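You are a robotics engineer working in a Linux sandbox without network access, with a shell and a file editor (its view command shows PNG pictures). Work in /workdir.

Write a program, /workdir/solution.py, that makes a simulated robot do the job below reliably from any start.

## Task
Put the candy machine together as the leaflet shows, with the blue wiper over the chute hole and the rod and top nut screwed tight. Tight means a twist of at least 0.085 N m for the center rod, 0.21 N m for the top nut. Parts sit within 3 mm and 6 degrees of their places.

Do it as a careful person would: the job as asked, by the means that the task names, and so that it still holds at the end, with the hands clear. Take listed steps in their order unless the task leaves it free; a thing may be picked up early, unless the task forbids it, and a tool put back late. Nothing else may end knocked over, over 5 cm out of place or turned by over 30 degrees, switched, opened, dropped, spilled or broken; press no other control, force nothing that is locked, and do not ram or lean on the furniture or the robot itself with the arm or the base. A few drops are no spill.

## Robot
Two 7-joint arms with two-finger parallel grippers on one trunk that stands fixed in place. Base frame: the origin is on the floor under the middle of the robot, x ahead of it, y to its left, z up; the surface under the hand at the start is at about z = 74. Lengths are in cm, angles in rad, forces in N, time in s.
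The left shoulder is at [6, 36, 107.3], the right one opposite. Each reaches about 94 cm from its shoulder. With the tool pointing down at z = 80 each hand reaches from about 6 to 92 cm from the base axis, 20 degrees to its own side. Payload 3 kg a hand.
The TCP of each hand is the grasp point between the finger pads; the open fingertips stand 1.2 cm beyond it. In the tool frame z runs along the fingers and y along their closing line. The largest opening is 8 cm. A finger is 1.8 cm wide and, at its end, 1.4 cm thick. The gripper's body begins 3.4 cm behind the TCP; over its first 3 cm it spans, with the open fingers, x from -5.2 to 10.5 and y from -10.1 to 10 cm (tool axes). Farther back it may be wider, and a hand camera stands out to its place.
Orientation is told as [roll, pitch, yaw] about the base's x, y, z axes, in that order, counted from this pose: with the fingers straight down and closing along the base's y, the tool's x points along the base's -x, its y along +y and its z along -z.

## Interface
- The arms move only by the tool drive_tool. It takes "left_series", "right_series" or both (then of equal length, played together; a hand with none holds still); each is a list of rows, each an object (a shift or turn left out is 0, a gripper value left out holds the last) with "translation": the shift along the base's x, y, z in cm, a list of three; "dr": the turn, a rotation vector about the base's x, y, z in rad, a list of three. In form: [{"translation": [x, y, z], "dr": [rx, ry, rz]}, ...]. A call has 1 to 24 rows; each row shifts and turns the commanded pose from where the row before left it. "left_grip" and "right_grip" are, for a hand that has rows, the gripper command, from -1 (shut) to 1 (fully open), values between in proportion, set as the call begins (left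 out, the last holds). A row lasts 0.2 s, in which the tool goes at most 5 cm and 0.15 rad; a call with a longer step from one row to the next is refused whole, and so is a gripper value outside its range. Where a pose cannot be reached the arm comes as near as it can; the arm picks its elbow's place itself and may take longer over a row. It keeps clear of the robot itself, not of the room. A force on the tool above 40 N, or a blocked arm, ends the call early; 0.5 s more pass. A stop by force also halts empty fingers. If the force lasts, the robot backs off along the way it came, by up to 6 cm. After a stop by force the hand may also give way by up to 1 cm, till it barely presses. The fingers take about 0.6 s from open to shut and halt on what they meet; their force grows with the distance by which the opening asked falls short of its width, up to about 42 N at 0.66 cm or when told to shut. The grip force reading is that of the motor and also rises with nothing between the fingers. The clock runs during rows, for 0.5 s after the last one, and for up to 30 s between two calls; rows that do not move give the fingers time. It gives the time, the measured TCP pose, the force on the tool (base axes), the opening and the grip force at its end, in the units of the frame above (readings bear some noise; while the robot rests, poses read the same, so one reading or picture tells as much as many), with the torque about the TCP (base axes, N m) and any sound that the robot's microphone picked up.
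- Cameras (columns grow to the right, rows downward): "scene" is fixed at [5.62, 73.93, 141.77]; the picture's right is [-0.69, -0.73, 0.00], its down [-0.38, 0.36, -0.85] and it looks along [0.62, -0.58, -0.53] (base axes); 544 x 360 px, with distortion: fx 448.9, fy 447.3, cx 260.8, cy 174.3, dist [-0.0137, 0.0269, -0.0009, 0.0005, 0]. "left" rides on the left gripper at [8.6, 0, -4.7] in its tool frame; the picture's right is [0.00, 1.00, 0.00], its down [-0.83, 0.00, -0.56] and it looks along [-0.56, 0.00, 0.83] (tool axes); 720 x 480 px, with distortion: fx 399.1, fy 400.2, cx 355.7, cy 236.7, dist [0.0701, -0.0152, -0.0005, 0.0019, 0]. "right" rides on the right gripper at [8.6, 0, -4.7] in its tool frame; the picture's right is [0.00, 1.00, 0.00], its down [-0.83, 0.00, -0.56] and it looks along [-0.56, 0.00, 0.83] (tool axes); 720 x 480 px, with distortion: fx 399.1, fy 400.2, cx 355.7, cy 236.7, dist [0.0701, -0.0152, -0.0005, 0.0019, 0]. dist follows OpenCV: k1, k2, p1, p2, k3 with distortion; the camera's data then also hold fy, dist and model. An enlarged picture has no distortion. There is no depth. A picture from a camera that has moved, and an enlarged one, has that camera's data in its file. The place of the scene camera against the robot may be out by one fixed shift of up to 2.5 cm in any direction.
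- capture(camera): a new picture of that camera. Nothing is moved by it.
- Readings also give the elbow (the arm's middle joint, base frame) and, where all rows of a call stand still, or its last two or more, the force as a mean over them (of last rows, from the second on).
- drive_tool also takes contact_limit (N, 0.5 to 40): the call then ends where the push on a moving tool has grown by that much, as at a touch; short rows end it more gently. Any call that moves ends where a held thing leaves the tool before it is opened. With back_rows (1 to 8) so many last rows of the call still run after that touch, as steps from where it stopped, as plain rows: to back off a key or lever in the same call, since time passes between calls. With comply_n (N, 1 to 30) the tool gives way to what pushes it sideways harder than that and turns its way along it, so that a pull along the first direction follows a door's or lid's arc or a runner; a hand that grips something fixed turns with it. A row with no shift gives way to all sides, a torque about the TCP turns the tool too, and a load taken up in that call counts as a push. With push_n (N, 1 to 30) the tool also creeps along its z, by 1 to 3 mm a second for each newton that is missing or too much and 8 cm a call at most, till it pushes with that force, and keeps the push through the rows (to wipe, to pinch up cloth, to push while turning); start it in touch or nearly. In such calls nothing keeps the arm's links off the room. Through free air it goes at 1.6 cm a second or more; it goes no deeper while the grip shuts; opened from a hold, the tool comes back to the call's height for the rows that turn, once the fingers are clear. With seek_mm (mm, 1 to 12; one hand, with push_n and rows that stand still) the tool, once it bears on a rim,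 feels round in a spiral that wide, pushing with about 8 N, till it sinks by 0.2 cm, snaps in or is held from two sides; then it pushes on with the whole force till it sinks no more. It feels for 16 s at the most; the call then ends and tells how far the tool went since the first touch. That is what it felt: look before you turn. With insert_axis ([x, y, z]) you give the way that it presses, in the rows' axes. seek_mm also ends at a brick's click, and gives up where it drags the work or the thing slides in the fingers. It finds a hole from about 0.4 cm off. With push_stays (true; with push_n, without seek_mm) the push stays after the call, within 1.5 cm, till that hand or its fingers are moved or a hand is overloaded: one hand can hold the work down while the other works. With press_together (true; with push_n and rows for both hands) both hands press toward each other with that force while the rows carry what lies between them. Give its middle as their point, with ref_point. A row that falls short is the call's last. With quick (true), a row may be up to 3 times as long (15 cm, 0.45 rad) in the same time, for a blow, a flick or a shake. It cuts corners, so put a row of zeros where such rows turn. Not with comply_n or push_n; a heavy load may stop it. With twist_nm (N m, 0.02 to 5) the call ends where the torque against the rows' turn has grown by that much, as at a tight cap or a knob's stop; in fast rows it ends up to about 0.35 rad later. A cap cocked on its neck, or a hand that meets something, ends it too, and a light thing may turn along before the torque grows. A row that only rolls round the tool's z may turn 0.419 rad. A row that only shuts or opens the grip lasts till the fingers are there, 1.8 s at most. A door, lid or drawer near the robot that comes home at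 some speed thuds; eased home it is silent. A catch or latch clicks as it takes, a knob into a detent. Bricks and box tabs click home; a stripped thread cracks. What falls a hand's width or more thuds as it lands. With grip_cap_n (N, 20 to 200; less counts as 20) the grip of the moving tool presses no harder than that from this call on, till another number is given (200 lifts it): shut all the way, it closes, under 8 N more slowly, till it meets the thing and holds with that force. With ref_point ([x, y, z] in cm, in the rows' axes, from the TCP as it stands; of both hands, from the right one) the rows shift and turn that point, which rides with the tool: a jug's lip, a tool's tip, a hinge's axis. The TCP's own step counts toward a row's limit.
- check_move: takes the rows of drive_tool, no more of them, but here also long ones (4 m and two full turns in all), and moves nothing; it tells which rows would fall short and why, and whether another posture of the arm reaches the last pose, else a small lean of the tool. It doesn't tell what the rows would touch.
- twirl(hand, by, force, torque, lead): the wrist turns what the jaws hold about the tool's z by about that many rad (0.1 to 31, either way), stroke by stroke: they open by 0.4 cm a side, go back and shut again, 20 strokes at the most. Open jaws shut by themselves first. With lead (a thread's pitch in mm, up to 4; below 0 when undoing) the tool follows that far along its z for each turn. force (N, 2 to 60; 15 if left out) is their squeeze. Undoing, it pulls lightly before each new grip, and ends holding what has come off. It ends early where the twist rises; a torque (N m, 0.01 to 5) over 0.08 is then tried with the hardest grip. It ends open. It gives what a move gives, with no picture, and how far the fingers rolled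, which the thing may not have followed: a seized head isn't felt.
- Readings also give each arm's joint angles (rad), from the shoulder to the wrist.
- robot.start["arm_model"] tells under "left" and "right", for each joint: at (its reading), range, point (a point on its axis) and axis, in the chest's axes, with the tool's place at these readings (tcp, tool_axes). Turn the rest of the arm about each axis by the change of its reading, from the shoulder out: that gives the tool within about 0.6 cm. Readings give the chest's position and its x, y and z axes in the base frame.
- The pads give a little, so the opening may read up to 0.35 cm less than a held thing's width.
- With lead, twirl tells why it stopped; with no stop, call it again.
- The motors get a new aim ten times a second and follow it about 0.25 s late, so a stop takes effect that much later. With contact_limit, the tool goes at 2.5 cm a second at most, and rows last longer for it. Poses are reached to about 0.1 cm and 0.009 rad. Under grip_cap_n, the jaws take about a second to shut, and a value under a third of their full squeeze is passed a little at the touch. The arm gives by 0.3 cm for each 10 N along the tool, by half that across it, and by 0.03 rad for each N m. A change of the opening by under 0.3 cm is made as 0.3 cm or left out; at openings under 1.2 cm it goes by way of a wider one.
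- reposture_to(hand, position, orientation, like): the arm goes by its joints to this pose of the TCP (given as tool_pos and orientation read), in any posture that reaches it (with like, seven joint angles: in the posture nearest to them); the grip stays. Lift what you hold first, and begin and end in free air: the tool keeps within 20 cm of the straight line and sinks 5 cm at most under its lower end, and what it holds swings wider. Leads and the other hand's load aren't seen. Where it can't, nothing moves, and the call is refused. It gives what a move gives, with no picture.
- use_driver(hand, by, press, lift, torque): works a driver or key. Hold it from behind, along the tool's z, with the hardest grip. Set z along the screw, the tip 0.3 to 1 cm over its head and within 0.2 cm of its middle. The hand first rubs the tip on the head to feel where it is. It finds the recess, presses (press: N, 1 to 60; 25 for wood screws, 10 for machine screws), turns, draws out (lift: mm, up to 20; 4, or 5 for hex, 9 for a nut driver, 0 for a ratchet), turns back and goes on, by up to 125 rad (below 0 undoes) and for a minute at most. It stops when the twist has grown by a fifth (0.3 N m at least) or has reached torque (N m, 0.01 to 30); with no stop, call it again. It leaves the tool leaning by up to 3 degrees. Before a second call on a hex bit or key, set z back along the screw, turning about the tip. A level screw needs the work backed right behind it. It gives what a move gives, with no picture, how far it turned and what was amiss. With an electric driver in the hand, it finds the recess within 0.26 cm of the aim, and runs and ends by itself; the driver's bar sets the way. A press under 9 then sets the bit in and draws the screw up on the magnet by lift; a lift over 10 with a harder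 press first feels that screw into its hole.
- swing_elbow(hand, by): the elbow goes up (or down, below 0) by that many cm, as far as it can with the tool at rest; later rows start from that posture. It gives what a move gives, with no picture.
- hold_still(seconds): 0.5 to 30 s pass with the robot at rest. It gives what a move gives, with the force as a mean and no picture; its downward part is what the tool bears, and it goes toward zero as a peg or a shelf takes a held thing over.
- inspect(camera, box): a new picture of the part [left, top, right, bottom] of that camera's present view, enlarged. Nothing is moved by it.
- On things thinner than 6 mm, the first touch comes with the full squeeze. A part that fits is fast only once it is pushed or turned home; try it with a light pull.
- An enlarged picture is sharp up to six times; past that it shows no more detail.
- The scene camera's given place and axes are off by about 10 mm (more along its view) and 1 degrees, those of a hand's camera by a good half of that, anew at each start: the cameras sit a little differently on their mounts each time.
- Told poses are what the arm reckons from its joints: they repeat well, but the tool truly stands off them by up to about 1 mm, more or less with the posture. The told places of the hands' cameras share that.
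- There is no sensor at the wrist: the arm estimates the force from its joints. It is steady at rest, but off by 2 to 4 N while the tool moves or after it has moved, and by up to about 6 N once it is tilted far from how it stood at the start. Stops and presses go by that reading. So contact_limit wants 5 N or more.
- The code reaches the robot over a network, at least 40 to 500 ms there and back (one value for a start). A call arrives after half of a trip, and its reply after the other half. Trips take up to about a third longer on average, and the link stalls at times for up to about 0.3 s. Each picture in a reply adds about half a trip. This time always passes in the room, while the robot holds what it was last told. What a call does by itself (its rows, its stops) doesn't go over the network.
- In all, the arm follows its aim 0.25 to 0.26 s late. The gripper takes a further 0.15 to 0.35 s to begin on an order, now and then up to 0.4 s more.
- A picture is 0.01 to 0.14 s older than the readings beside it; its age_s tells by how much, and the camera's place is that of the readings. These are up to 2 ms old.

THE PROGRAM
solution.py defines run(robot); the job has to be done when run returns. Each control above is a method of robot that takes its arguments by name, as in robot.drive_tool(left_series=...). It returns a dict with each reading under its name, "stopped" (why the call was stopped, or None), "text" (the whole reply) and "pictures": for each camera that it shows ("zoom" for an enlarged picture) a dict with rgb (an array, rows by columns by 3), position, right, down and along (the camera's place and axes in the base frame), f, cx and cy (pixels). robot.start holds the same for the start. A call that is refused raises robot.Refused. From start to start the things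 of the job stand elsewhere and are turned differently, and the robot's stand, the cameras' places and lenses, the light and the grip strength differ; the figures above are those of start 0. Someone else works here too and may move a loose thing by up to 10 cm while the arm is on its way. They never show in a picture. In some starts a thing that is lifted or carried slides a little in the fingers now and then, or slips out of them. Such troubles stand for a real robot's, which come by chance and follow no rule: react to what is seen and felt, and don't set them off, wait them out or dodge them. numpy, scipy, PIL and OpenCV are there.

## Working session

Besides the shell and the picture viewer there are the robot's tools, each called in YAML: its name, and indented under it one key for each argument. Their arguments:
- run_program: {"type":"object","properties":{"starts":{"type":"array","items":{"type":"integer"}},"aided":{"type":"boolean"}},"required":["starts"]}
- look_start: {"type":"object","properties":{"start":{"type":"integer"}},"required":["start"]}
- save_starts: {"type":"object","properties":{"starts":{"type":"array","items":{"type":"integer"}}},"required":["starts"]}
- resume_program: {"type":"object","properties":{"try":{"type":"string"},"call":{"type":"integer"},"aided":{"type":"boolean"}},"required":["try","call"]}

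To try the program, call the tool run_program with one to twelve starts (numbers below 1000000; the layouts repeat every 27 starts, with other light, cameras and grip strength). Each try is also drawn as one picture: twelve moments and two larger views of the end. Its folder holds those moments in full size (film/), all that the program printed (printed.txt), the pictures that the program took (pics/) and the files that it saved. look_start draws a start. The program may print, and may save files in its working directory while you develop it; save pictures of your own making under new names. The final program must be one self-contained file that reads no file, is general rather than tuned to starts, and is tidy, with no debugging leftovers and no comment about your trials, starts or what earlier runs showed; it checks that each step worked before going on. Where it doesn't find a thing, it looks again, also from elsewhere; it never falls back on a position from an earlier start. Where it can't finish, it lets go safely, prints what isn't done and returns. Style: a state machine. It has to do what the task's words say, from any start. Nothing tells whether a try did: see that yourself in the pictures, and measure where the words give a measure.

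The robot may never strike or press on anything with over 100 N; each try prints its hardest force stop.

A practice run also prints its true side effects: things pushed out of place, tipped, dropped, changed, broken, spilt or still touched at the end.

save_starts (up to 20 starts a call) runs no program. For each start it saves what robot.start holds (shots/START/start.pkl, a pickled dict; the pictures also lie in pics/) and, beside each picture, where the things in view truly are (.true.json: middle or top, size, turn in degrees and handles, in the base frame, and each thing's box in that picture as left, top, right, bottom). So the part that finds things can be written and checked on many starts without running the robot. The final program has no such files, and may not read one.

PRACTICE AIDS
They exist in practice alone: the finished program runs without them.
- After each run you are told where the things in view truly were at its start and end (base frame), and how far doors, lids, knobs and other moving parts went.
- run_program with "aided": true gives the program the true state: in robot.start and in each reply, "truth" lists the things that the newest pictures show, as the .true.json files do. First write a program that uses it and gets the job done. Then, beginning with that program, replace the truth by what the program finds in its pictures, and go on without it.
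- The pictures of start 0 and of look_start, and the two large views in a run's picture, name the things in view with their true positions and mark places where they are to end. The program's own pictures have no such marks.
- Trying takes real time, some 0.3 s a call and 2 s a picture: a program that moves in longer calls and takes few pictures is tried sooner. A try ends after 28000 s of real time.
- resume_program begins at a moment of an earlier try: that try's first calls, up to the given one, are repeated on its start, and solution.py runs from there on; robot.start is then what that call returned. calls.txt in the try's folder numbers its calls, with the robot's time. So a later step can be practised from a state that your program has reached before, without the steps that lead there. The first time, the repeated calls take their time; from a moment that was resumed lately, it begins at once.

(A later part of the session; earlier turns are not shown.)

```bash
cd /workdir && cat src/c_vision* src/d_hand*
```

```text
# ---------------------------------------------------------------- fitting shapes to pictures

Fit = namedtuple('Fit', 'pose support')
Sight = namedtuple('Sight', 'points tangents')


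class View:
    """A picture without distortion, its camera's pose, and what may stand in the way."""
    DIRECTIONS = 8

    def __init__(self, picture, camera, screens=()):
        rgb = picture['rgb']
        self.filled = np.ones(rgb.shape[:2], np.float32)
        self.f, self.centre = picture['f'], np.array([picture['cx'], picture['cy']])
        if 'dist' in picture:
            lens = np.array([[self.f, 0, picture['cx']], [0, picture['fy'], picture['cy']], [0, 0, 1]])
            ideal = lens.copy()
            ideal[1, 1] = self.f
            rgb, self.filled = (cv2.undistort(layer, lens, np.array(picture['dist']), None, ideal)
                                for layer in (rgb, self.filled))
        self.rgb = rgb
        self.size = np.array(rgb.shape[1::-1])
        self.camera, self.eye = camera, camera[:3, 3]
        self.screens = list(screens)
        self._blurred, self._fields = {}, {}

    def project(self, points):
        local = (points - self.eye) @ self.camera[:3, :3]
        return self.f * local[..., :2] / np.maximum(local[..., 2:], 0.5) + self.centre

    def rays(self, pixels):
        xy = (np.asarray(pixels, float) - self.centre) / self.f
        return unit(np.concatenate([xy, np.ones_like(xy[..., :1])], -1) @ self.camera[:3, :3].T)

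    def at_height(self, pixels, z):
        rays = self.rays(pixels)
        return self.eye + rays * (z - self.eye[2]) / np.minimum(rays[..., 2:], -1e-3)

    def scale(self, point):
        """Pixels per cm at a point."""
        return self.f / max((point - self.eye) @ self.camera[:3, 2], 2.0)

    def contains(self, pixels, margin=4):
        return ((pixels > margin) & (pixels < self.size - 1 - margin)).all(-1)

    def free(self, hulls=()):
        """1 where the picture shows the room; 0 on the fingers, on the hulls and beyond its border."""
        free = (self.filled > 0.99).astype(np.float32)
        fingers = [apply(place, corners) for shape, place in self.screens[:1] for corners in shape.blocks]
        for corners in [*fingers, *hulls]:
            cv2.fillConvexPoly(free, cv2.convexHull(self.project(corners).astype(np.int32)), 0)
        return cv2.erode(free, np.ones((7, 7), np.uint8), borderValue=0)

    @cached_property
    def tones(self):
        """Redness, blueness and brightness as logarithms, against those of the wood in the picture."""
        red, green, blue = np.moveaxis(np.log(cv2.GaussianBlur(self.rgb.astype(np.float32), (0, 0), 0.8) + 4), -1, 0)
        tones = np.stack([red - green, blue - green, green], -1)
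        sample = tones[::6, ::6][self.free()[::6, ::6] > 0]
        yellowness = sample[:, 0].clip(max=0.3) - sample[:, 1]
        return tones - np.median(sample[yellowness > np.percentile(yellowness, 80) - 0.2], 0)

    def blurred(self, sigma):
        """The picture on a tone scale that favours dark areas, and its gradient noise."""
        step = max(0, round(2 * np.log2(sigma / 0.8)))
        if step not in self._blurred:
            tones = np.log(self.rgb.astype(np.float32) + 24)
            tones = cv2.GaussianBlur(tones, (0, 0), 0.8 * 2 ** (step / 2))
            noise = np.median(norm(tones[1::3, ::3][:100] - tones[::3, ::3][:100], axis=-1))
            self._blurred[step] = tones, noise + 2e-4
        return self._blurred[step]

    def edge_field(self, slack):
        """For each direction and place, how clear an edge lies within slack pixels."""
        step = max(0, round(np.log2(slack / 1.5)))
        if step not in self._fields:
            shrink = 2 ** max(0, step - 1)
            tones, noise = self.blurred(max(1.1, 0.5 * shrink))
            gx, gy = (cv2.Sobel(tones, cv2.CV_32F, *d) / 8 for d in ((1, 0), (0, 1)))
            xx, yy, xy = (gx * gx).sum(-1), (gy * gy).sum(-1), (gx * gy).sum(-1)
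            layers = []
            for a in np.arange(self.DIRECTIONS) * np.pi / self.DIRECTIONS:
                c, s = np.cos(a), np.sin(a)
                across = np.sqrt(abs(s * s * xx + c * c * yy - 2 * c * s * xy))
                along = np.sqrt(abs(c * c * xx + s * s * yy + 2 * c * s * xy))
                edge = np.maximum(across - 1.2 * along - noise, 0).astype(np.float32)
                edge = cv2.dilate(edge / (edge + 5 * noise), np.ones((shrink + 1,) * 2, np.uint8))
                edge = cv2.GaussianBlur(edge[::shrink, ::shrink], (0, 0), 1.2 if step else 0.7)
                layers.append(edge - 0.5 * cv2.blur(edge, (15, 15)))
            self._fields[step] = np.stack(layers), shrink
        return self._fields[step]

    def sight(self, shape, T):
        """The edge points of a shape at pose T that this view should show."""
        eye = apply(inverse(T), self.eye)
        points, tangents, smooth = shape.edges(eye)
        world = apply(T, points)
        seen = self.contains(self.project(world))
        seen &= norm(np.cross(unit(points - eye), tangents), axis=1) > 0.25
        outward = unit(points * [1, 1, 0]) * np.where(smooth, 0.06, 0.0)[:, None]
        seen[seen] = ~shape.hides((points + outward)[seen], eye, 0.12)
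        for other, place in self.screens:
            into = inverse(place)
            seen[seen] = ~other.hides(apply(into, world[seen]), apply(into, self.eye), 0.05)
        return Sight(points[seen], tangents[seen])

    def edges_near(self, pixels, normals, reach):
        """Offsets and strengths of the three best edges across each point."""
        step = max(0.5, reach / 9)
        tones, noise = self.blurred(max(0.8, 0.9 * step))
        offsets = np.arange(-11, 12) * step
        tangents = normals[:, ::-1] * [1, -1]
        lines = []
        for side in (-1.5, 0, 1.5):
            at = pixels[:, None] + offsets[:, None] * normals[:, None] + side * max(step, 1) * tangents[:, None]
            lines.append(cv2.remap(tones, at.astype(np.float32), None, cv2.INTER_CUBIC, None, cv2.BORDER_REPLICATE))
        mean = sum(lines) / 3
        slope = norm(mean[:, 2:] - mean[:, :-2], axis=-1) / (2 * step)
        sideways = norm(lines[2] - lines[0], axis=-1)[:, 2:-2] / (3 * max(step, 1))
        before, here, after = slope[:, :-2], slope[:, 1:-1], slope[:, 2:]
        peak = (here > before) & (here >= after) & (here > 1.8 * noise) & (sideways < 0.6 * here)
        place = offsets[2:-2] + step * 0.5 * (before - after) / np.minimum(before - 2 * here + after, -1e-9)
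        strength = np.where(peak, here / (here + 8 * noise), 0)
        best = np.argsort(-strength, 1)[:, :3]
        return np.take_along_axis(place, best, 1), np.take_along_axis(strength, best, 1)


def picture_normals(view, points, tangents):
    pixels = view.project(points)
    return pixels, unit(view.project(points + 0.01 * tangents) - pixels)[:, ::-1] * [1, -1]


def nudged(T, steps, pivot):
    """Poses moved by steps (shift, then rotation vector) about a point of their own."""
    T = np.broadcast_to(T, steps.shape[:-1] + (4, 4))
    moved = T.copy()
    moved[..., :3, :3] = turn(steps[..., 3:]) @ T[..., :3, :3]
    moved[..., :3, 3] += steps[..., :3] + (T[..., :3, :3] - moved[..., :3, :3]) @ pivot
    return moved


def paired(shapes, views):
    """Each view with its shape; shapes is one for all views, or a list."""
    return list(zip(shapes if isinstance(shapes, list) else itertools.repeat(shapes), views))


def support(shapes, T, views, tolerance=0.04):
    """The share of the edges that should show at this pose and do."""
    found = []
    for shape, view in paired(shapes, views):
        sight = view.sight(shape, T)
        if len(sight.points):
            pixels, normals = picture_normals(view, apply(T, sight.points), sight.tangents @ T[:3, :3].T)
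            limit = max(1.0, tolerance * view.scale(apply(T, shape.middle)))
            offsets, strengths = view.edges_near(pixels, normals, 3 * limit)
            found.append((np.minimum(2.5 * strengths, 1) * np.exp(-0.5 * (offsets / limit) ** 2)).max(1))
    return float(np.concatenate(found).sum() / (sum(map(len, found)) + 8)) / shape.clarity if found else 0.0


def refine(shapes, T, views, reaches=(0.3, 0.15, 0.08), spread=(2, 2, 2, 1, 1, 1), axes=np.eye(3), anchor=None):
    """Moves a pose till its edges lie on those in the views.

    spread tells how far the shifts along the axes and the turns about them may
    plausibly stray from the anchor pose.
    """
    anchor = T if anchor is None else anchor
    stiffness = np.kron(np.eye(2), axes.T) / np.maximum(spread, 1e-4)[:, None]
    for reach in reaches:
        matches = []
        for shape, view in paired(shapes, views):
            sight = view.sight(shape, T)
            if len(sight.points):
                pixels, normals = picture_normals(view, apply(T, sight.points), sight.tangents @ T[:3, :3].T)
                span = max(3.0, reach * view.scale(apply(T, shape.middle)))
                matches.append((view, sight.points, pixels, normals, span, *view.edges_near(pixels, normals, span)))
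        for width in (0.7, 0.5, 0.35, 0.25, 0.18):
            pivot = apply(T, shape.middle)
            rows = [stiffness]
            errors = [stiffness @ np.r_[apply(anchor, shape.middle) - pivot, turn_of(anchor @ inverse(T))]]
            for view, points, pixels, normals, span, offsets, strengths in matches:
                world = apply(T, points)
                now = view.project(world)
                gaps = offsets - ((now - pixels) * normals).sum(1, keepdims=True)
                weights = strengths / (1 + (gaps / (width * span)) ** 2) ** 2
                pick = np.arange(len(gaps)), weights.argmax(1)
                weight = np.sqrt(weights[pick]) / (width * span)
                slope = np.stack([((view.project(world + 1e-3 * d) - now) * normals).sum(1) for d in np.eye(3)], 1) / 1e-3
                rows.append(np.c_[slope, np.cross(world - pivot, slope)] * weight[:, None])
                errors.append(gaps[pick] * weight)
            step = np.linalg.lstsq(np.concatenate(rows), np.concatenate(errors), rcond=None)[0]
            T = nudged(T, step, shape.middle)
    return Fit(T, support(shapes, T, views))


def likeness(shape, poses, sights, slack):
    """A quick, blurred measure of edge support for many poses at once."""
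    total, count = np.zeros(len(poses)), 8
    for view, sight in sights:
        field, shrink = view.edge_field(slack * view.scale(apply(poses[0], shape.middle)))
        keep = np.linspace(0, len(sight.points) - 1, min(len(sight.points), 130)).astype(int)
        rotations = poses[:, :3, :3].transpose(0, 2, 1)
        world = sight.points[keep] @ rotations + poses[:, None, :3, 3]
        pixels = view.project(world)
        ahead = view.project(world + 0.02 * sight.tangents[keep] @ rotations) - pixels
        layer = np.round(np.arctan2(ahead[..., 1], ahead[..., 0]) * len(field) / np.pi).astype(int) % len(field)
        u, v = np.moveaxis(np.clip(np.round(pixels / shrink), 0, np.array(field.shape[:0:-1]) - 1).astype(int), -1, 0)
        total += (field[layer, v, u] * view.contains(pixels)).sum(1)
        count += len(keep)
    return total / count


def scatter(shape, guess, spread, samples, axes):
    """Poses within a spread of shifts and turns; the last turn is about the shape's own axis."""
    steps = np.random.default_rng(0).uniform(-1, 1, (samples, 6)) * spread
    steps[0] = 0
    poses = nudged(guess, steps * [1, 1, 1, 1, 1, 0] @ np.kron(np.eye(2), axes.T), shape.middle)
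    poses[:, :3, :3] = poses[:, :3, :3] @ turn(steps[:, 5:] * UP)
    return poses


def search(shape, guess, views, spread, samples=2500, keep=3, grain=1.0, axes=np.eye(3)):
    """The best fit within about the given spread of a guessed pose."""
    chance = np.random.default_rng(0)
    spread = np.array(spread, float)
    poses = scatter(shape, guess, spread, samples, axes)
    sights = [(view, view.sight(shape, guess)) for view in views]
    lever = np.array([1, 1, 1] + [1 / shape.radius] * 3)
    for slack in grain * np.array([0.35, 0.2, 0.1]):
        leaders = distinct(shape, poses, likeness(shape, poses, sights, slack), 12, 1.5 * slack)
        steps = chance.normal(size=(len(leaders), 90, 6)) * np.minimum(0.6 * slack * lever, spread / 2)
        steps[:, 0] = 0
        poses = nudged(np.repeat(leaders, 90, 0), steps.reshape(-1, 6) @ np.kron(np.eye(2), axes.T), shape.middle)
    leaders = distinct(shape, poses, likeness(shape, poses, sights, 0.08 * grain), keep, 0.25 * grain)
    reaches = grain * np.array([0.3, 0.15, 0.08])
    return best_fit(refine(shape, T, views, reaches, spread, axes) for T in leaders)


def search_among(shape, guesses, views, spread, samples=2500):
    """The best fit round the likeliest of several guesses."""
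    def promise(guess):
        sights = [(view, view.sight(shape, guess)) for view in views]
        return likeness(shape, scatter(shape, guess, np.array(spread), 700, np.eye(3)), sights, 0.35).max()

    likeliest = sorted(guesses, key=promise)[-3:] if len(guesses) > 3 else guesses
    return best_fit(search(shape, guess, views, spread, samples, 2) for guess in likeliest)


def best_fit(fits):
    return max(fits, key=lambda fit: fit.support)


def unless_better(fit, rival, margin=0.06):
    return rival if rival.support > fit.support + margin else fit


def distinct(shape, poses, scores, count, apart):
    """The best poses that differ from one another by more than apart (cm, at the rim)."""
    marks = (poses[:, :3] @ np.array([[0, 0, shape.radius], [0, 0, 0], [0, shape.height, 0], [1, 1, 1]]))
    marks[:, :, 2] *= shape.keyed
    chosen, scores = [], scores.copy()
    while len(chosen) < count and np.isfinite(scores.max()):
        chosen.append(scores.argmax())
        scores[norm(marks - marks[chosen[-1]], axis=1).max(1) < apart] = -np.inf
    return poses[chosen]


# ---------------------------------------------------------------- the hands

DOWN = np.diag([-1.0, 1.0, -1.0])
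CAMERA_SLANT = rad(34.25)
NOMINAL_MOUNT = pose([8.56, 0, -4.69], turn([0, -CAMERA_SLANT, 0]) @ turn(UP * np.pi / 2))
PICTURE = np.array([720, 480])
WIDEST = 8.0
UPPER_ARM, FOREARM, FOREARM_KINK = 32.65, 39.27, rad(12.1)
WRIST_BACK, WRIST_ASIDE, WRIST_RANGE = 20.7, 8.8, rad(162)
ELBOW_ROOM = 3.5
HOME_REACH = 53.0


def tool_pose(position, yaw=0.0, pitch=0.0):
    """The fingers point down; pitch leans the wrist away from the camera's side."""
    return pose(position, turn(UP * yaw) @ turn([0, pitch, 0]) @ DOWN)


def lean_and_yaw(T):
    """A tool's orientation as a turn about the upright, then a lean about a level axis."""
    lean = turn_onto(-UP, T[:3, 2])
    return turn_of(lean), bearing(-(lean.T @ T[:3, 0]))


class Trouble(Exception):
    """A step did not work out."""


class NoWay(Trouble):
    """No way leads to a place; nothing has been disturbed."""


class Hand:
    """One arm with its gripper and its camera. load is the part it holds, at pose hold in the tool frame."""

    def __init__(self, robot, side):
        self.robot, self.side = robot, side
        start = robot.start
        self.chest, self.model = start['chest position'], start['arm_model'][side]
        self.shoulder = np.add(self.chest, self.model['point'][0])
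        self.outward = 1 if side == 'left' else -1
        self.middle_yaw = -self.outward * rad(45)
        self.mount = NOMINAL_MOUNT
        self.load = self.hold = self.clasped = None
        self.lens = {key: start['pictures'][side][key] for key in ('f', 'cx', 'cy')}
        self.note(start)
        self.pose = self.measured

    def note(self, reply):
        side = self.side
        rotation = Rotation.from_euler('xyz', reply[side + '_orientation']).as_matrix()
        self.measured = pose(reply[side + '_tool_pos'], rotation @ DOWN)
        self.width = reply[side + '_width']
        self.force = np.array(reply[side + '_force'])
        self.torque = np.array(reply[side + '_wrist_torque'])
        self.joints = np.array(reply[side + '_joint angles'])
        self.elbow = np.array(reply[side + '_elbow'])
        self.reply = reply
        return reply

    def take(self, part, place):
        self.load, self.hold, self.clasped = part, inverse(self.measured) @ place, self.width
        part.pose, part.placed = None, False

    def release(self):
        part, self.load = self.load, None
        part.pose = self.held_pose()
        return part

    def held_pose(self):
        return self.measured @ self.hold

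    def tool_for(self, place):
        return place @ inverse(self.hold)

    def points(self):
        """Points of the hand and its load in the tool frame."""
        return np.concatenate([HAND_BODY, finger_points(self.width)] + ([apply(self.hold, self.load.points())] if self.load else []))

    def own_move(self, control, **options):
        """Runs a control that chooses the tool's way by itself."""
        reply = self.note(getattr(self.robot, control)(hand=self.side, **options))
        self.pose = self.measured
        return reply

    def rows(self, path):
        """The rows for a path, in the steps that the robot resolves, and the pose at which they end."""
        rows, at = [], self.pose
        for T in path:
            shift, vector = np.round((T - at)[:3, 3], 2), np.round(turn_of(T @ inverse(at)), 4)
            rows.append({'translation': shift.tolist(), 'dr': vector.tolist()})
            at = pose(at[:3, 3] + shift, turn(vector) @ at[:3, :3])
        return rows, at

    def drive(self, path, **options):
        """Goes through the poses, a row each. Tells why it was stopped, if it was."""
        for first in range(0, len(path), 24):
            rows, end = self.rows(path[first:first + 24])
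            reply = self.note(self.robot.drive_tool(**{self.side + '_series': rows}, **options))
            short = norm((self.measured - end)[:3, 3]) > 0.7 or norm(turn_of(self.measured @ inverse(end))) > 0.05
            stopped = reply['stopped'] or short and 'it fell short'
            self.pose = self.measured if stopped else end
            if self.load and self.width < self.clasped - 0.5:
                raise Trouble(f'the {self.release().name} slipped out of the fingers')
            if stopped:
                return stopped
        return None

    def posture(self, poses):
        """With the elbow up: reach to spare, the wrist's bend, and its turn from the middle of its range."""
        z = poses[..., :3, 2]
        flange = poses[..., :3, 3] - WRIST_BACK * z - self.shoulder
        forearm = unit(flange)
        for _ in range(3):
            ahead = forearm + 0.35 * unit(flange)
            outward = unit(ahead - dot(ahead, z)[..., None] * z)
            wrist = flange - WRIST_ASIDE * outward
            reach = norm(wrist, axis=-1)
            cosine = (FOREARM ** 2 + reach ** 2 - UPPER_ARM ** 2) / (2 * FOREARM * reach)
            dip = np.arccos(np.clip(cosine, -1, 1)) - np.arcsin(wrist[..., 2] / reach) + FOREARM_KINK
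            forearm = np.cos(dip)[..., None] * unit(wrist * [1, 1, 0]) - np.sin(dip)[..., None] * UP
        bend = np.arctan2(dot(forearm, outward), dot(forearm, z))
        yaw = np.arctan2(dot(outward, -poses[..., :3, 1]), dot(outward, -poses[..., :3, 0]))
        return UPPER_ARM + FOREARM - reach, bend, wrap(yaw - self.middle_yaw)

    def ease(self, poses):
        """How far inside the arm's limits the poses lie, in about cm."""
        spare, bend, yaw = self.posture(poses)
        return np.min([spare, 1.6 + 4 * bend, 12 * (WRIST_RANGE - abs(yaw))], 0)

    def way(self, start, end, step=4.0, turn_step=0.13):
        """Poses on a straight line, turning the way round that the wrist allows."""
        (lean0, yaw0), (lean1, yaw1) = lean_and_yaw(start), lean_and_yaw(end)
        swing = wrap(bearing(end[:3, 3] - self.shoulder) - bearing(start[:3, 3] - self.shoulder))
        yaw = self.posture(end)[2] - self.posture(start)[2] + swing
        yaw += wrap(yaw1 - yaw0 - yaw)
        shift = end[:3, 3] - start[:3, 3]
        count = int(np.ceil(max(norm(shift) / step, np.hypot(abs(yaw), 1.3 * norm(lean1 - lean0)) / turn_step, 0.5)))
        return [pose(start[:3, 3] + share * shift,
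                     turn(lean0 + share * (lean1 - lean0)) @ turn(UP * (yaw0 + share * yaw)) @ DOWN)
                for share in np.arange(1, count + 1) / count]

    def move(self, target, step=4.0, **options):
        return self.drive(self.way(self.pose, target, step), **options)

    def shift(self, by, step=4.0, **options):
        return self.move(pose(by) @ self.pose, step, **options)

    def glide(self, target, point, **options):
        """Goes to a target in ever shorter legs, making up for how far friction holds a point of the tool aside."""
        approach = unit(target[:3, 3] - self.pose[:3, 3])
        distance = norm(target[:3, 3] - self.pose[:3, 3])
        offset = np.zeros(3)
        for left, step in ((1.5, 0.5), (0.8, 0.25), (0.35, 0.15), (0.0, 0.12)):
            if left < distance:
                aim = shifted(target, -left * approach)
                stopped = self.move(shifted(aim, offset), step, **options)
                if stopped:
                    return stopped
                offset += 0.8 * (apply(aim, point) - apply(self.measured, point)) * [1, 1, 0]
        return None

    def back_off(self, distance, **options):
        return self.move(self.pose @ lift(-distance), 1.0, **options)

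    def feel_in(self):
        """Presses lightly down and feels round for the way in."""
        self.drive([self.pose] * 2, push_n=8, seek_mm=3, insert_axis=[0, 0, -1])
        self.pose = self.measured

    def set_width(self, width, **options):
        command = float(np.clip(2 * width / WIDEST - 1, -1, 1))
        self.drive([self.pose], **{self.side + '_grip': command}, **options)

    def rest(self, seconds=0.5):
        self.note(self.robot.hold_still(seconds=seconds))

    def picture(self, box=None):
        if box is None:
            return self.robot.capture(camera=self.side)['pictures'][self.side]
        return self.robot.inspect(camera=self.side, box=[int(edge) for edge in box])['pictures']['zoom']

    def look(self, point=None, size=None, screens=()):
        """A view of everything, or an enlarged one of about size cm round a point."""
        self.rest()
        box = None
        if point is not None:
            x, y, z = apply(inverse(self.measured @ self.mount), point)
            f = self.lens['f'] / max(z, 1.0)
            half = np.clip(f * size / 2, 40, 240) * PICTURE / PICTURE[1]
            centre = np.clip([self.lens['cx'] + f * x, self.lens['cy'] + f * y], half, PICTURE - half)
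            box = np.r_[centre - half, centre + half]
        return View(self.picture(box), self.measured @ self.mount, [(fingers_shape(self.width), self.measured), *screens])

    def can_follow(self, corners):
        """Asks the robot whether the tool can go through these poses."""
        path = [T for a, b in itertools.pairwise([self.pose, *corners]) for T in self.way(a, b, 20, 0.5)]
        return 'fall short' not in self.robot.check_move(**{self.side + '_series': self.rows(path[:24])[0]})['text']

    def follow(self, corners):
        """Goes by way of the corners, and halts to put the elbow up wherever that is about to stick out."""
        path, least = [], 0
        for a, b in itertools.pairwise([self.pose, *corners]):
            if not np.allclose(a, b):
                path += self.way(a, b) + [b]
        while path:
            count = max(least, [*self.elbow_sticks_out(path), True].index(True))
            stopped = self.drive(path[:count])
            path, least = path[count:], 2
            if stopped:
                return stopped
            if path:
                self.raise_elbow()
        return None

    def links(self, joints):
        """The places and axes of the arm's joints, and the TCP, at these angles."""
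        T, places, axes = pose(self.chest), [], []
        for place, axis, angle in zip(np.array(self.model['point']), unit(np.array(self.model['axis'])), joints - self.model['at']):
            places.append(apply(T, place))
            axes.append(T[:3, :3] @ axis)
            T = T @ pose(place, turn(axis * angle)) @ pose(-place)
        return np.array(places), np.array(axes), apply(T, self.model['tcp'])

    def elbow_sticks_out(self, path):
        """For each pose of a path, whether the elbow will stand out sideways, where the room is not known.

        The arm follows its tool with the least motion of its joints, so the elbow drifts.
        """
        joints = self.joints
        places, axes, tcp = self.links(joints)
        for a, b in itertools.pairwise([self.pose, *path]):
            jacobian = np.c_[np.cross(axes, tcp - places), 100 * axes].T
            joints = joints + np.linalg.pinv(jacobian, 0.01) @ np.r_[(b - a)[:3, 3], 100 * turn_of(b @ inverse(a))]
            places, axes, tcp = self.links(joints)
            elbow, wrist = self.outward * (places[3:5] - self.shoulder)[:, 1]
            yield bool(elbow > max(ELBOW_ROOM, wrist / 2 + 1))

    def raise_elbow(self):
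        self.own_move('swing_elbow', by=20)

    def elbow_swing(self):
        """The angle by which the elbow is off its highest place."""
        axis = unit(apply(self.measured, -WRIST_BACK * UP) - self.shoulder)
        return abs(np.arcsin(unit(np.cross(axis, self.elbow - self.shoulder)) @ UP))

    def calibrate(self):
        """Finds how the camera sits on the hand from the finger pads in its pictures."""
        shapes, views = [], []
        for width, boxes in ((8, [(70, 340, 280, 480), (440, 340, 650, 480)]), (1.2, [(255, 340, 465, 480)]),
                             (4, [(200, 280, 520, 480)])):
            self.set_width(width)
            self.rest()
            for box in boxes:
                shapes.append(pads_shape(self.width))
                views.append(View(self.picture(box), NOMINAL_MOUNT))
        rough = search(shapes[-1], np.eye(4), views[-1:], [1.6, 1.2, 1.8, 0.005, 0.005, 0.005], 20000, grain=0.5)
        fit = refine(shapes, rough.pose, views, (0.1, 0.06, 0.04, 0.02, 0.02), (2, 2, 2, 0.1, 0.1, 0.1))
        self.mount = inverse(fit.pose) @ NOMINAL_MOUNT
        return fit.support
```

```bash
cd /workdir && cat src/e_room* src/f_plan*
```

```text
# ---------------------------------------------------------------- the parts and the room that things take up

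class Solid:
    """A box, or with two half sizes a cylinder or a ring, that tells how far points are from it."""
    ring = 0.0

    def __init__(self, T, half, corners, rounding=0.0, ring=0.0):
        self.into, self.half, self.rounding, self.ring = inverse(T), np.array(half) - rounding, rounding, ring
        self.corners = apply(T, corners)

    def distance(self, points):
        local = abs(apply(self.into, points))
        if len(self.half) == 2:
            local = np.stack([abs(np.hypot(local[..., 0], local[..., 1]) - self.ring), local[..., 2]], -1)
        beyond = local - self.half
        return norm(np.maximum(beyond, 0), axis=-1) + np.minimum(beyond.max(-1), 0) - self.rounding


def drum(T, radius, z0, z1, rounding=0.0):
    half = (z1 - z0) / 2
    corners = [hoop(radius - rounding * (1 - np.cos(a)), side * (half - rounding * (1 - np.sin(a))), 0.5)
               for side in (-1, 1) for a in (0, 0.5, 1)]
    return Solid(T @ lift(z0 + half), (radius, half), np.concatenate(corners), rounding)


def tube(T, inner, outer, z0, z1):
    half = (z1 - z0) / 2
    return Solid(T @ lift(z0 + half), ((outer - inner) / 2, half), np.r_[hoop(outer, -half), hoop(outer, half)],
                 ring=(outer + inner) / 2)


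def block(T, x0, x1, y0, y1, z0, z1):
    low, high = np.array([x0, y0, z0]), np.array([x1, y1, z1])
    half = (high - low) / 2
    return Solid(T @ pose(low + half), half, half * list(itertools.product((-1, 1), repeat=3)))


def grid(x0, x1, y0, y1, z0, z1, spacing=1.4):
    """Points on the faces of a box."""
    axes = [np.linspace(a, b, int(np.ceil(abs(b - a) / spacing)) + 1) for a, b in ((x0, x1), (y0, y1), (z0, z1))]
    points = np.array(list(itertools.product(*axes)))
    return points[(np.isclose(points, [x0, y0, z0]) | np.isclose(points, [x1, y1, z1])).any(1)]


def hoop(radius, z, spacing=1.5):
    corners = polygon(radius, max(6, int(2 * np.pi * radius / spacing)))
    return np.c_[corners, np.full(len(corners), z)]


HAND_BODY = np.concatenate([
    grid(-2, 2, -9.8, 9.8, -3.4, -3.4), grid(-2.7, 2.7, -10.3, 10.3, -6.5, -6.5, 1.8),
    grid(-3.2, 3.2, -10.3, 10.3, -10.5, -10.5, 3.3), grid(-5.2, -3, -1.7, 1.7, -8, -4.1, 2.0),
    [(x, y, z) for x, z in ((9.6, -4.6), (10.9, -6.4), (8.7, -8), (7.3, -6), (5, -7.5)) for y in (-1.3, 1.3)],
    grid(-3.2, 3.2, -9, -9, -15, -11, 3.3),
    hoop(4.5, -11, 2.5), hoop(4.6, -16, 3), hoop(5.5, -21, 3), hoop(5.5, -27, 3)])


def finger_points(width):
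    one = np.concatenate([grid(-0.87, 0.87, 0, 1.4, 1.22, 1.22, 0.9), grid(-1, 1, 1.5, 1.5, -0.5, -0.5),
                          grid(-1.05, 1.05, 2.6, 2.6, -2.4, -2.4)]) + [0, width / 2, 0]
    return np.r_[one, one * [1, -1, 1]]


Patch = namedtuple('Patch', 'colour radius centre')
Grip = namedtuple('Grip', 'width z force')
Thread = namedtuple('Thread', 'length twist squeeze')
THREAD_PITCH = 0.1
RECOGNISED = 0.58


@dataclass(eq=False)
class Part:
    """What is known of a part beforehand, and where it was last seen.

    patch: the spot of colour that it shows. drums: the room that it takes up.
    seat: its place in the machine's frame. turns: how many like positions it has
    in a full turn, 0 if it is round. stops: the heights at which it is held still
    and looked at on its way down. gate: the height at which its close fit begins.
    thread: how far it is screwed down, the twist (N m) that counts as tight, and a
    squeeze at which the pads slip a little above that. under: the grip for when it
    lies upside down.
    """
    name: str
    shape: Shape
    patch: Patch
    drums: list
    grip: Grip
    seat: np.ndarray
    turns: int
    stops: tuple
    gate: float
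    thread: Thread = None
    under: Grip = None
    pose: np.ndarray = None
    placed: bool = False
    tight: bool = False

    def done(self):
        return self.placed and (self.tight or not self.thread)

    def note(self, fit):
        """Takes a fit for the part's pose if it is good enough, and tells whether it was."""
        if fit.support > RECOGNISED:
            self.pose = fit.pose
        return fit.support > RECOGNISED

    def on_post(self):
        return self.seat[0, 3] == 0

    def upside_down(self):
        return lean_of(self.pose) > rad(120)

    def grip_now(self):
        return self.under if self.under and self.upside_down() else self.grip

    def solids(self):
        return [drum(self.pose, *size) for size in self.drums]

    def points(self):
        return np.concatenate([hoop(radius, z) for radius, z0, z1, *_ in self.drums
                               for z in np.linspace(max(z0, 0), z1, int((z1 - z0) / 3) + 2)])

    def middle(self):
        return apply(self.pose, self.shape.middle)

    def lowest(self):
        return apply(self.pose, self.points())[:, 2].min()

    def size(self):
        return max(2 * self.shape.radius, self.shape.height)


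def list_parts():
    """The parts in the leaflet's order."""
    steel = (-0.18, 0.44, -0.05)
    return [
        Part('gear', gear_shape(), Patch((-0.16, 0.44, -1.5), 2.3, (0, 0, 0.9)), [(2.45, 0, 0.8), (1.3, 0, 2.8)],
             Grip(2.2, 3.1, 40), lift(7.0), 6, (17.0,), SQUARE_Z, under=Grip(4.9, -0.35, 30)),
        Part('wheel', wheel_shape(), Patch((-0.18, 0.45, 0.3), 4.3, (0, 0, 1.1)), [(4.4, 0, 1.1), (1.86, 0, 2.4)],
             Grip(3.34, 2.7, 40), lift(7.8), 6, (17.0,), 9.8),
        Part('wiper', wiper_shape(), Patch((-0.82, 0.92, -0.47), 2.6, (2.2, 0, 0.4)), [(4.4, 0, 0.25), (1.3, 0, 1.7)],
             Grip(2.6, 1.9, 40), lift(10.2), 1, (17.0,), SQUARE_Z),
        Part('rod', rod_shape(), Patch(steel, 0.5, (0, 0, 9.3)), [(0.7, 0, 8.6), (0.3, 0, 10.9)],
             Grip(1.4, 7.9, 40), lift(SQUARE_Z), 0, (16.0,), POST_Z, Thread(0.6, 0.085, 22)),
        Part('globe', globe_shape(), Patch((-0.12, 0.23, 0.0), 6.3, (0, 0, 5)), [(6.6, -1.3, 10.1, 5.6), (2.7, 9, 11.15)],
             Grip(5.4, 11.3, 25), lift(LEDGE_Z), 0, (25.5, 12.5), RIM_Z),
        Part('lid', lid_shape(), Patch((0.84, 0.29, -1.0), 2.8, (0, 0, 1.3)), [(2.9, 0, 1.6)],
             Grip(5.8, 1.8, 25), lift(20.1), 0, (26.5,), 22.8, under=Grip(5.8, 0.25, 25)),
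        Part('nut', nut_shape(), Patch(steel, 1.3, (0, 0, 1.4)), [(1.4, 0, 2.3)],
             Grip(2.8, 1.85, 40), lift(21.7), 0, (25.5,), 22.8, Thread(0.6, 0.21, 28), Grip(2.8, 0.35, 40)),
        Part('dish', dish_shape(), Patch(steel, 2.6, (0, 0, 1.7)), [(2.7, 0, 2.0)],
             Grip(5.4, 2.3, 20), pose([SEAT_X, 0, 0.95]), 0, (7.5,), 1.3, under=Grip(4.2, -0.5, 20))]


BOARD_Z = 0.9
AMPLE = 3.0


def carried(poses, points):
    return points @ np.swapaxes(poses[..., :3, :3], -1, -2) + poses[..., None, :3, 3]


class Room:
    """Where the machine, the leaflet and the parts are."""

    def __init__(self):
        self.machine = self.frame = None
        self.leaflet = []
        self.parts = list_parts()
        self.extras = []
        self.bounds = (-25.0, 20.0, -56.0, 56.0)

    @property
    def table(self):
        return self.machine[2, 3]

    def part(self, name):
        return next(part for part in self.parts if part.name == name)

    def put_machine(self, T):
        """Notes where the base stands; what sits in it goes along."""
        for part in self.parts:
            if part.placed:
                part.pose = T @ inverse(self.machine) @ part.pose
        self.machine = T

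    def seat_error(self, part):
        """How far a part is from its seat: aside, above, and in angle."""
        off = inverse(self.machine @ part.seat) @ part.pose
        twist = abs(wrap(bearing(off[:3, 0]), 2 * np.pi / part.turns)) if part.turns else 0.0
        x, y, above = apply(off, part.shape.middle) - part.shape.middle
        return np.hypot(x, y), above, max(lean_of(off), twist)

    def judge(self, part):
        """Notes whether a part is in its seat, or on its thread; the wheel's seat is turned as the gear is."""
        aside, above, angle = self.seat_error(part)
        part.placed = aside < 0.28 and angle < rad(5) and above < (part.thread.length + 0.4 if part.thread else 0.25)
        part.tight = part.tight and part.placed and above < 0.2
        if part.placed and part.name == 'gear':
            wheel = self.part('wheel')
            wheel.seat = pose(wheel.seat[:3, 3]) @ spin(bearing((inverse(self.machine) @ part.pose)[:3, 0]))

    def over_well(self, T):
        return norm((T - self.machine)[:2, 3]) < 5

    def let_fall(self, part):
        """Notes that a part which nothing holds has come down, onto the table or towards its seat."""
        ground = self.table + (part.seat[2, 3] if self.over_well(part.pose) else BOARD_Z)
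        part.pose = shifted(part.pose, min(ground - part.lowest(), 0) * UP)

    def before(self, part):
        """The room as it will be when all that comes before a part is in its seat."""
        room = copy.copy(self)
        count = self.parts.index(part)
        room.parts = [replace(other, pose=self.machine @ other.seat) for other in self.parts[:count]] + self.parts[count:]
        return room

    def with_hand(self, tool):
        """The room with a hand standing in it."""
        room = copy.copy(self)
        room.extras = [*self.extras, block(tool, -7, 13, -12, 12, -13, -2), drum(tool, 7, -28, 2.5)]
        return room

    def put_leaflet(self, T, half_width):
        leaning = T @ pose(rotation=turn([0, -LEAFLET_LEAN, 0]))
        self.leaflet = [block(leaning, -1.5, 0.1, -half_width, half_width, 0, 30.3),
                        block(T, -15.5, -7, -half_width, half_width, 0, 12), block(T, -7, -3, -half_width, half_width, 0, 5)]

    def put_table(self, T):
        """Notes the frame in which the table's bounds are told; till the leaflet is seen, all behind the base counts as it."""
        self.frame = levelled(T)
        self.put_leaflet(self.frame @ pose([-9, 0, 0]), 40)

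    def solids(self, without=None):
        T = self.machine
        solids = [drum(T, 6.2, 0, 1.0), drum(T, 5.8, 0, FLOOR_Z), tube(T, 4.6, 5.8, 0, RIM_Z), drum(T, 0.5, 0, POST_Z),
                  block(T, 0, 12.8, -3.4, 3.4, 0, 1.3), block(T, 0, 6.45, -1.7, 1.7, 0, 5.5),
                  block(T, -2.2, 2.2, 0, 7.6, 2.7, 5.4), *self.leaflet, *self.extras]
        for part in self.parts:
            if part is not without and part.pose is not None:
                solids += part.solids()
        return solids

    def walls(self):
        """Whatever lies behind the table and beside it counts as a wall."""
        back, front, left, right = self.bounds
        return [block(self.frame, *ground, 0, 100) for ground in (
            (back - 40, back, left, right), (back, front, left - 40, left), (back, front, right, right + 40))]

    def clearance(self, poses, points, without=None, floor=BOARD_Z):
        """For each pose, how far the points that ride with it stay from everything."""
        world = carried(poses, points)
        least = np.minimum(world[..., 2].min(-1) - self.table - floor, AMPLE)
        centres, extent = world.mean(-2), norm(points - points.mean(0), axis=1).max()
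        for solid in self.solids(without) + self.walls():
            near = solid.distance(centres) < extent + AMPLE
            least[near] = np.minimum(least[near], solid.distance(world[near]).min(-1))
        return least

    def screens(self, without=None):
        """What may hide a thing from a camera."""
        return [(MACHINE, self.machine)] + [(part.shape, part.pose) for part in self.parts
                                            if part is not without and part.pose is not None]


# ---------------------------------------------------------------- planning

YAWS = rad(np.arange(0, 360, 15))
PITCHES = rad([-50, -40, -35, -30, -20, -10, 0, 10, 20, 30, 40, 50, 57])
STANDOFF = 6.0
RELEASE = 1.2
PINCH = 0.75
CARRY_Z = 13.5
STROKE_STEP = 0.14

Option = namedtuple('Option', 'cost hand tool detail', defaults=[None])


def ranked(options):
    return sorted((option for option in options if np.isfinite(option.cost)), key=lambda option: option.cost)


def penalty(value, least, enough):
    """Nothing from enough on, 1 at least, and endless below that."""
    return np.where(value < least, np.inf, (np.maximum(enough - value, 0) / (enough - least)) ** 2)


def backed_off(tools, distance=STANDOFF):
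    return tools @ lift(-distance)


def arm_cost(hand, poses, leeway=0.0):
    """Grows near the arm's limits, and as the wrist straightens, which makes the elbow wander."""
    return penalty(hand.ease(poses), 0.8 - leeway, 3.5) + (np.maximum(0.6 - hand.posture(poses)[1], 0) / 0.2) ** 2


def lane_cost(hand, room, tools, heights=(), without=None, floor=BOARD_Z, leeway=0.0):
    """The cost of tool poses that are come to along the fingers, and are also raised by the heights."""
    lane = np.array([*(backed_off(tools, share * STANDOFF) for share in (0, 0.5, 1)),
                     *(shifted(tools, height * UP) for height in heights)])
    cost = arm_cost(hand, lane, leeway).max(0)
    fair = np.isfinite(cost)
    cost[fair] += 2 * penalty(room.clearance(lane[:, fair], HAND_BODY, without, floor).min(0), 0.4 - leeway, 1.8)
    return cost


def opening_for(grip):
    return min(grip.width + 1.8, WIDEST)


def finger_room(room, part, tools):
    """How far the open fingers stay from the ground and from other things, and the hand's body from the part."""
    ground = np.clip(part.lowest() - room.table, 0, BOARD_Z)
    fingers = room.clearance(tools, finger_points(opening_for(part.grip_now())), part, ground - 0.2)
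    return np.min([fingers, *(solid.distance(carried(tools, HAND_BODY)).min(-1) for solid in part.solids())], 0)


def pick_cost(hand, room, part, tools):
    cost = lane_cost(hand, room, tools, (1.5,), part) + 0.1 * abs(hand.posture(tools)[2])
    fair = np.isfinite(cost)
    cost[fair] += penalty(finger_room(room, part, tools[fair]), 0.25, 0.5)
    return cost


def place_cost(hand, room, part, holds, leeway=0.0):
    """The cost of tool poses, given in the part's frame, with the part in its seat."""
    tools = room.machine @ part.seat @ holds
    rise = part.stops[0] - part.seat[2, 3] if part.on_post() else 1.0
    slant = np.arccos(-(tools @ NOMINAL_MOUNT)[..., 2, 2])
    cost = lane_cost(hand, room, tools, (rise / 2, rise), part, 0.0, leeway) + (np.maximum(slant - rad(40), 0) / rad(30)) ** 2
    if not part.on_post():
        lane = np.array([backed_off(tools, distance) for distance in (0, 1.5, 3)])
        cost += 2 * penalty(room.clearance(lane, finger_points(part.grip.width + RELEASE), part, 0.0).min(0), 0.4 - leeway, 1.2)
    return cost


def seatings(part):
    """The turns about its axis at which a part may be seated, as indices into YAWS."""
    return np.arange(0, len(YAWS), len(YAWS) // (part.turns or len(YAWS)))


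def misfit(part, yaws):
    """Endless where the fingers would not close on the flats of a six-sided hub."""
    return np.where((part.turns == 6) & (abs(wrap(yaws, np.pi / 3)) > 0.01), np.inf, 0.0)


def plan_grasps(hands, room, part):
    """Grasps that suit both where the part lies and its seat, best first."""
    grasps = []
    for hand, higher in itertools.product(hands, (0.0, 0.3, 0.6)):
        if higher and (part.grip.z > 3 or any(grasp.cost < 3 * higher for grasp in grasps)):
            continue
        holds = np.array([[tool_pose(UP * (part.grip.z + higher), yaw, pitch) for pitch in PITCHES] for yaw in YAWS])
        seated = place_cost(hand, room, part, holds)
        cost = np.min([np.roll(seated, -k, 0) for k in seatings(part)], 0)
        cost += (PITCHES / rad(30)) ** 2 + 3 * higher + misfit(part, YAWS)[:, None]
        fair = np.isfinite(cost)
        tools = part.pose @ holds[fair]
        grasps += [Option(c, hand, tool) for c, tool in zip(cost[fair] + pick_cost(hand, room, part, tools), tools)]
    return ranked(grasps)


def plan_any_grasps(hands, room, part):
    """Grasps that only have to get a part out from where it lies, best first.

    A grasp is told by its yaw, pitch and roll and its shift from the usual place.
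    The likeliest ones are varied a few times over, to find a way into a tight spot.
    """
    grip = part.grip_now()
    core = part.pose @ lift(grip.z) @ pose(rotation=turn([np.pi * (grip is part.under), 0, 0])) @ lift(-PINCH)
    low, high = np.array([[-7, -0.7, -0.35, -0.5, -0.45, 0], [7, 0.7, 0.35, 0.5, 0.45, 0.6]])
    chance, grasps = np.random.default_rng(0), []
    for hand in hands:
        ways = chance.uniform(low, high, (2000, 6))
        ways[:500, 2:] = 0
        for width in (0.3, 0.2, 0.1, 0.05):
            if part.turns == 6:
                ways[:, 0] -= wrap(ways[:, 0], np.pi / 3)
            tools = core @ np.array([tool_pose((0, 0, 0), yaw, pitch) @ pose(rotation=turn([roll, 0, 0])) @ pose((x, y, -PINCH - higher))
                                     for yaw, pitch, roll, x, y, higher in ways])
            awkward = ((ways[:, 1:] / [0.5, 0.2, 0.4, 0.5, 0.4]) ** 2).sum(1)
            bite = 0.9 - ways[:, 5] - grip.width / 2 * abs(ways[:, 2])
            lane = np.array([tools, backed_off(tools)])
            margin = np.min([hand.ease(lane).min(0) - 0.8, room.clearance(lane, HAND_BODY, part).min(0) - 0.4,
                             4 * (finger_room(room, part, tools) - 0.25), 4 * bite], 0)
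            best = np.argsort(0.03 * awkward - np.minimum(margin, 1))[:30]
            costs = awkward[best] + pick_cost(hand, room, part, tools[best]) + penalty(bite[best], 0, 0.3)
            grasps += [Option(cost, hand, tool) for cost, tool in zip(costs, tools[best])]
            ways = np.clip(np.repeat(ways[best], 20, 0) + width * chance.normal(size=(600, 6)) * np.minimum(high, 1), low, high)
    return ranked(grasps)


def plan_meetings(giver, taker, room):
    """Tool poses at which the giver offers its load in front of the trunk, best first; the detail is the taker's."""
    part = giver.load
    towards = bearing(taker.shoulder - giver.shoulder)
    closing = inverse(giver.hold)[:3, 1]
    places = np.array([pose((giver.shoulder + taker.shoulder) / 2 + [ahead, 0, -3], turn_onto(UP, heading(towards + slew)))
                       @ spin(roll) for ahead in (50, 44) for slew in rad([0, -15, 15]) for roll in YAWS])
    offers = places @ inverse(giver.hold)
    meetings = []
    for half_turn in (0, np.pi):
        takes = places @ tool_pose(UP * part.grip.z, bearing(closing) + half_turn)
        costs = sum(lane_cost(hand, room, tools, floor=4.0) + 0.2 * abs(hand.posture(tools)[2]) + 3 * tools[:, 0, 2] ** 2
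                    + 3 * tools[:, 2, 2] ** 2 for hand, tools in ((giver, offers), (taker, takes)))
        meetings += [Option(cost, giver, offer, take) for cost, offer, take in zip(costs, offers, takes)]
    return ranked(meetings)


def plan_rests(hand, room, spots):
    """Tool poses that stand the load upright on free spots, best first. Each spot comes with a cost."""
    part = hand.load
    rests = []
    for cost, spot in spots:
        places = np.array([pose(spot + BOARD_Z * UP) @ spin(yaw) for yaw in YAWS])
        room_round = room.before(part).clearance(places[:1], part.points() + AMPLE * UP, floor=-AMPLE)
        if min(room_round[0], room.clearance(places[:1], part.points(), floor=-AMPLE)[0]) < AMPLE:
            continue
        tools = hand.tool_for(places)
        costs = cost + lane_cost(hand, room.before(part), tools, (3,)) + lane_cost(hand, room, tools, (3,))
        rests.append(Option(costs.min(), hand, tools[costs.argmin()]))
    return ranked(rests)


def plan_strokes(hands, room, part):
    """Grasps from which a part on the post can be turned clockwise, best first; the detail is by how many steps."""
    strokes = []
    yaws = -np.arange(0, 4 * np.pi, STROKE_STEP)
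    axis = pose(apply(part.pose, part.grip.z * UP))
    for hand, pitch in itertools.product(hands, rad([0, -8, -16, -24])):
        tools = axis @ np.array([tool_pose((0, 0, 0), yaw, pitch) for yaw in yaws])
        costs = lane_cost(hand, room, tools, without=part)
        for steps in (24, 18, 13, 9):
            worst = np.lib.stride_tricks.sliding_window_view(costs, steps + 1).max(1)
            strokes.append(Option(worst.min() + (pitch / rad(12)) ** 2 + 48 / steps, hand, tools[worst.argmin()], steps))
    return ranked(strokes)


def plan_route(hand, room, target):
    """Corners of a way to the target that keeps clear of everything, or None."""
    start, points = hand.pose, hand.points()
    ends = np.array([start, target])
    lowest = carried(ends, points)[..., 2].min(1)
    far = norm((target - start)[:2, 3]) > 15
    raised = ends[:, 2, 3] + np.maximum(room.table + CARRY_Z - lowest, 0) * far
    end_clearance, end_ease = room.clearance(ends, points), hand.ease(ends)
    for rise, pull in sorted(itertools.product((0, 3, 6, 10, 14, 19, 25, 32), (0, 5, 11, 20)),
                             key=lambda way: way[0] + 1.5 * way[1]):
        heights = np.maximum(raised, raised.min() + rise)
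        inward = (hand.shoulder - ends[:, :3, 3]) * [1, 1, 0]
        inward = unit(inward) * np.clip(norm(inward, axis=1, keepdims=True) - HOME_REACH, 0, pull)
        corners = [start, *shifted(ends, inward + (heights - ends[:, 2, 3])[:, None] * UP), target]
        path = np.array([T for a, b in itertools.pairwise(corners) for T in hand.way(a, b, 1.5, 0.15)])
        gone = norm((path[:, None, :3, 3] - ends[:, :3, 3]) * [1, 1, 0.1], axis=-1)
        if (hand.ease(path) < min(0.8, end_ease.min() - 0.1)).any():
            continue
        wanted = np.minimum((end_clearance - 0.25 + 0.15 * gone).min(1), 2.0)
        if (room.clearance(path, points) >= wanted).all():
            return corners[1:]
    return None


def plan_views(hands, room, point, distance, slant, unlike=(), part=None):
    """Tool poses whose camera looks at a point, best first; for a part, with nothing in the way.

    slant is the wanted angle of the sight from straight down; unlike holds camera
    places that the new one should differ from.
    """
    slants = rad(np.arange(0, 71, 10))
    found = []
    for further, hand in itertools.product((0, 6, 14), hands):
        if further and any(view.cost < further / 4 for view in found):
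            continue
        tools = np.array([[tool_pose((0, 0, 0), yaw, CAMERA_SLANT - s) for s in slants] for yaw in YAWS])
        cameras = tools @ hand.mount
        back = -cameras[..., :3, 2]
        tools = shifted(tools, point + (distance + further) * back - cameras[..., :3, 3])
        cost = 2 * arm_cost(hand, tools) + ((slants - slant) / rad(20)) ** 2 + further / 4
        cost += 0.25 * abs(hand.posture(tools)[2] - hand.posture(hand.pose)[2])
        cost += 0.01 * norm(tools[..., :3, 3] - hand.pose[:3, 3], axis=-1)
        for eye in unlike:
            cost += 6 * penalty(norm(back - unit(eye - point), axis=-1), 0, 0.7)
        fair = np.isfinite(cost)
        tools, back, cost = tools[fair], back[fair], cost[fair]
        cost += penalty(room.clearance(tools, hand.points(), floor=CARRY_Z - 2), 1.8, 3.0)
        if part is not None:
            sight = point + back[:, None] * np.linspace(3, distance, 14)[:, None]
            cost += 12 * penalty(np.min([solid.distance(sight).min(1) for solid in room.solids(part)], 0), -2.5, 2.5)
        found += [Option(c, hand, tool) for c, tool in zip(cost, tools)]
    return ranked(found)
```

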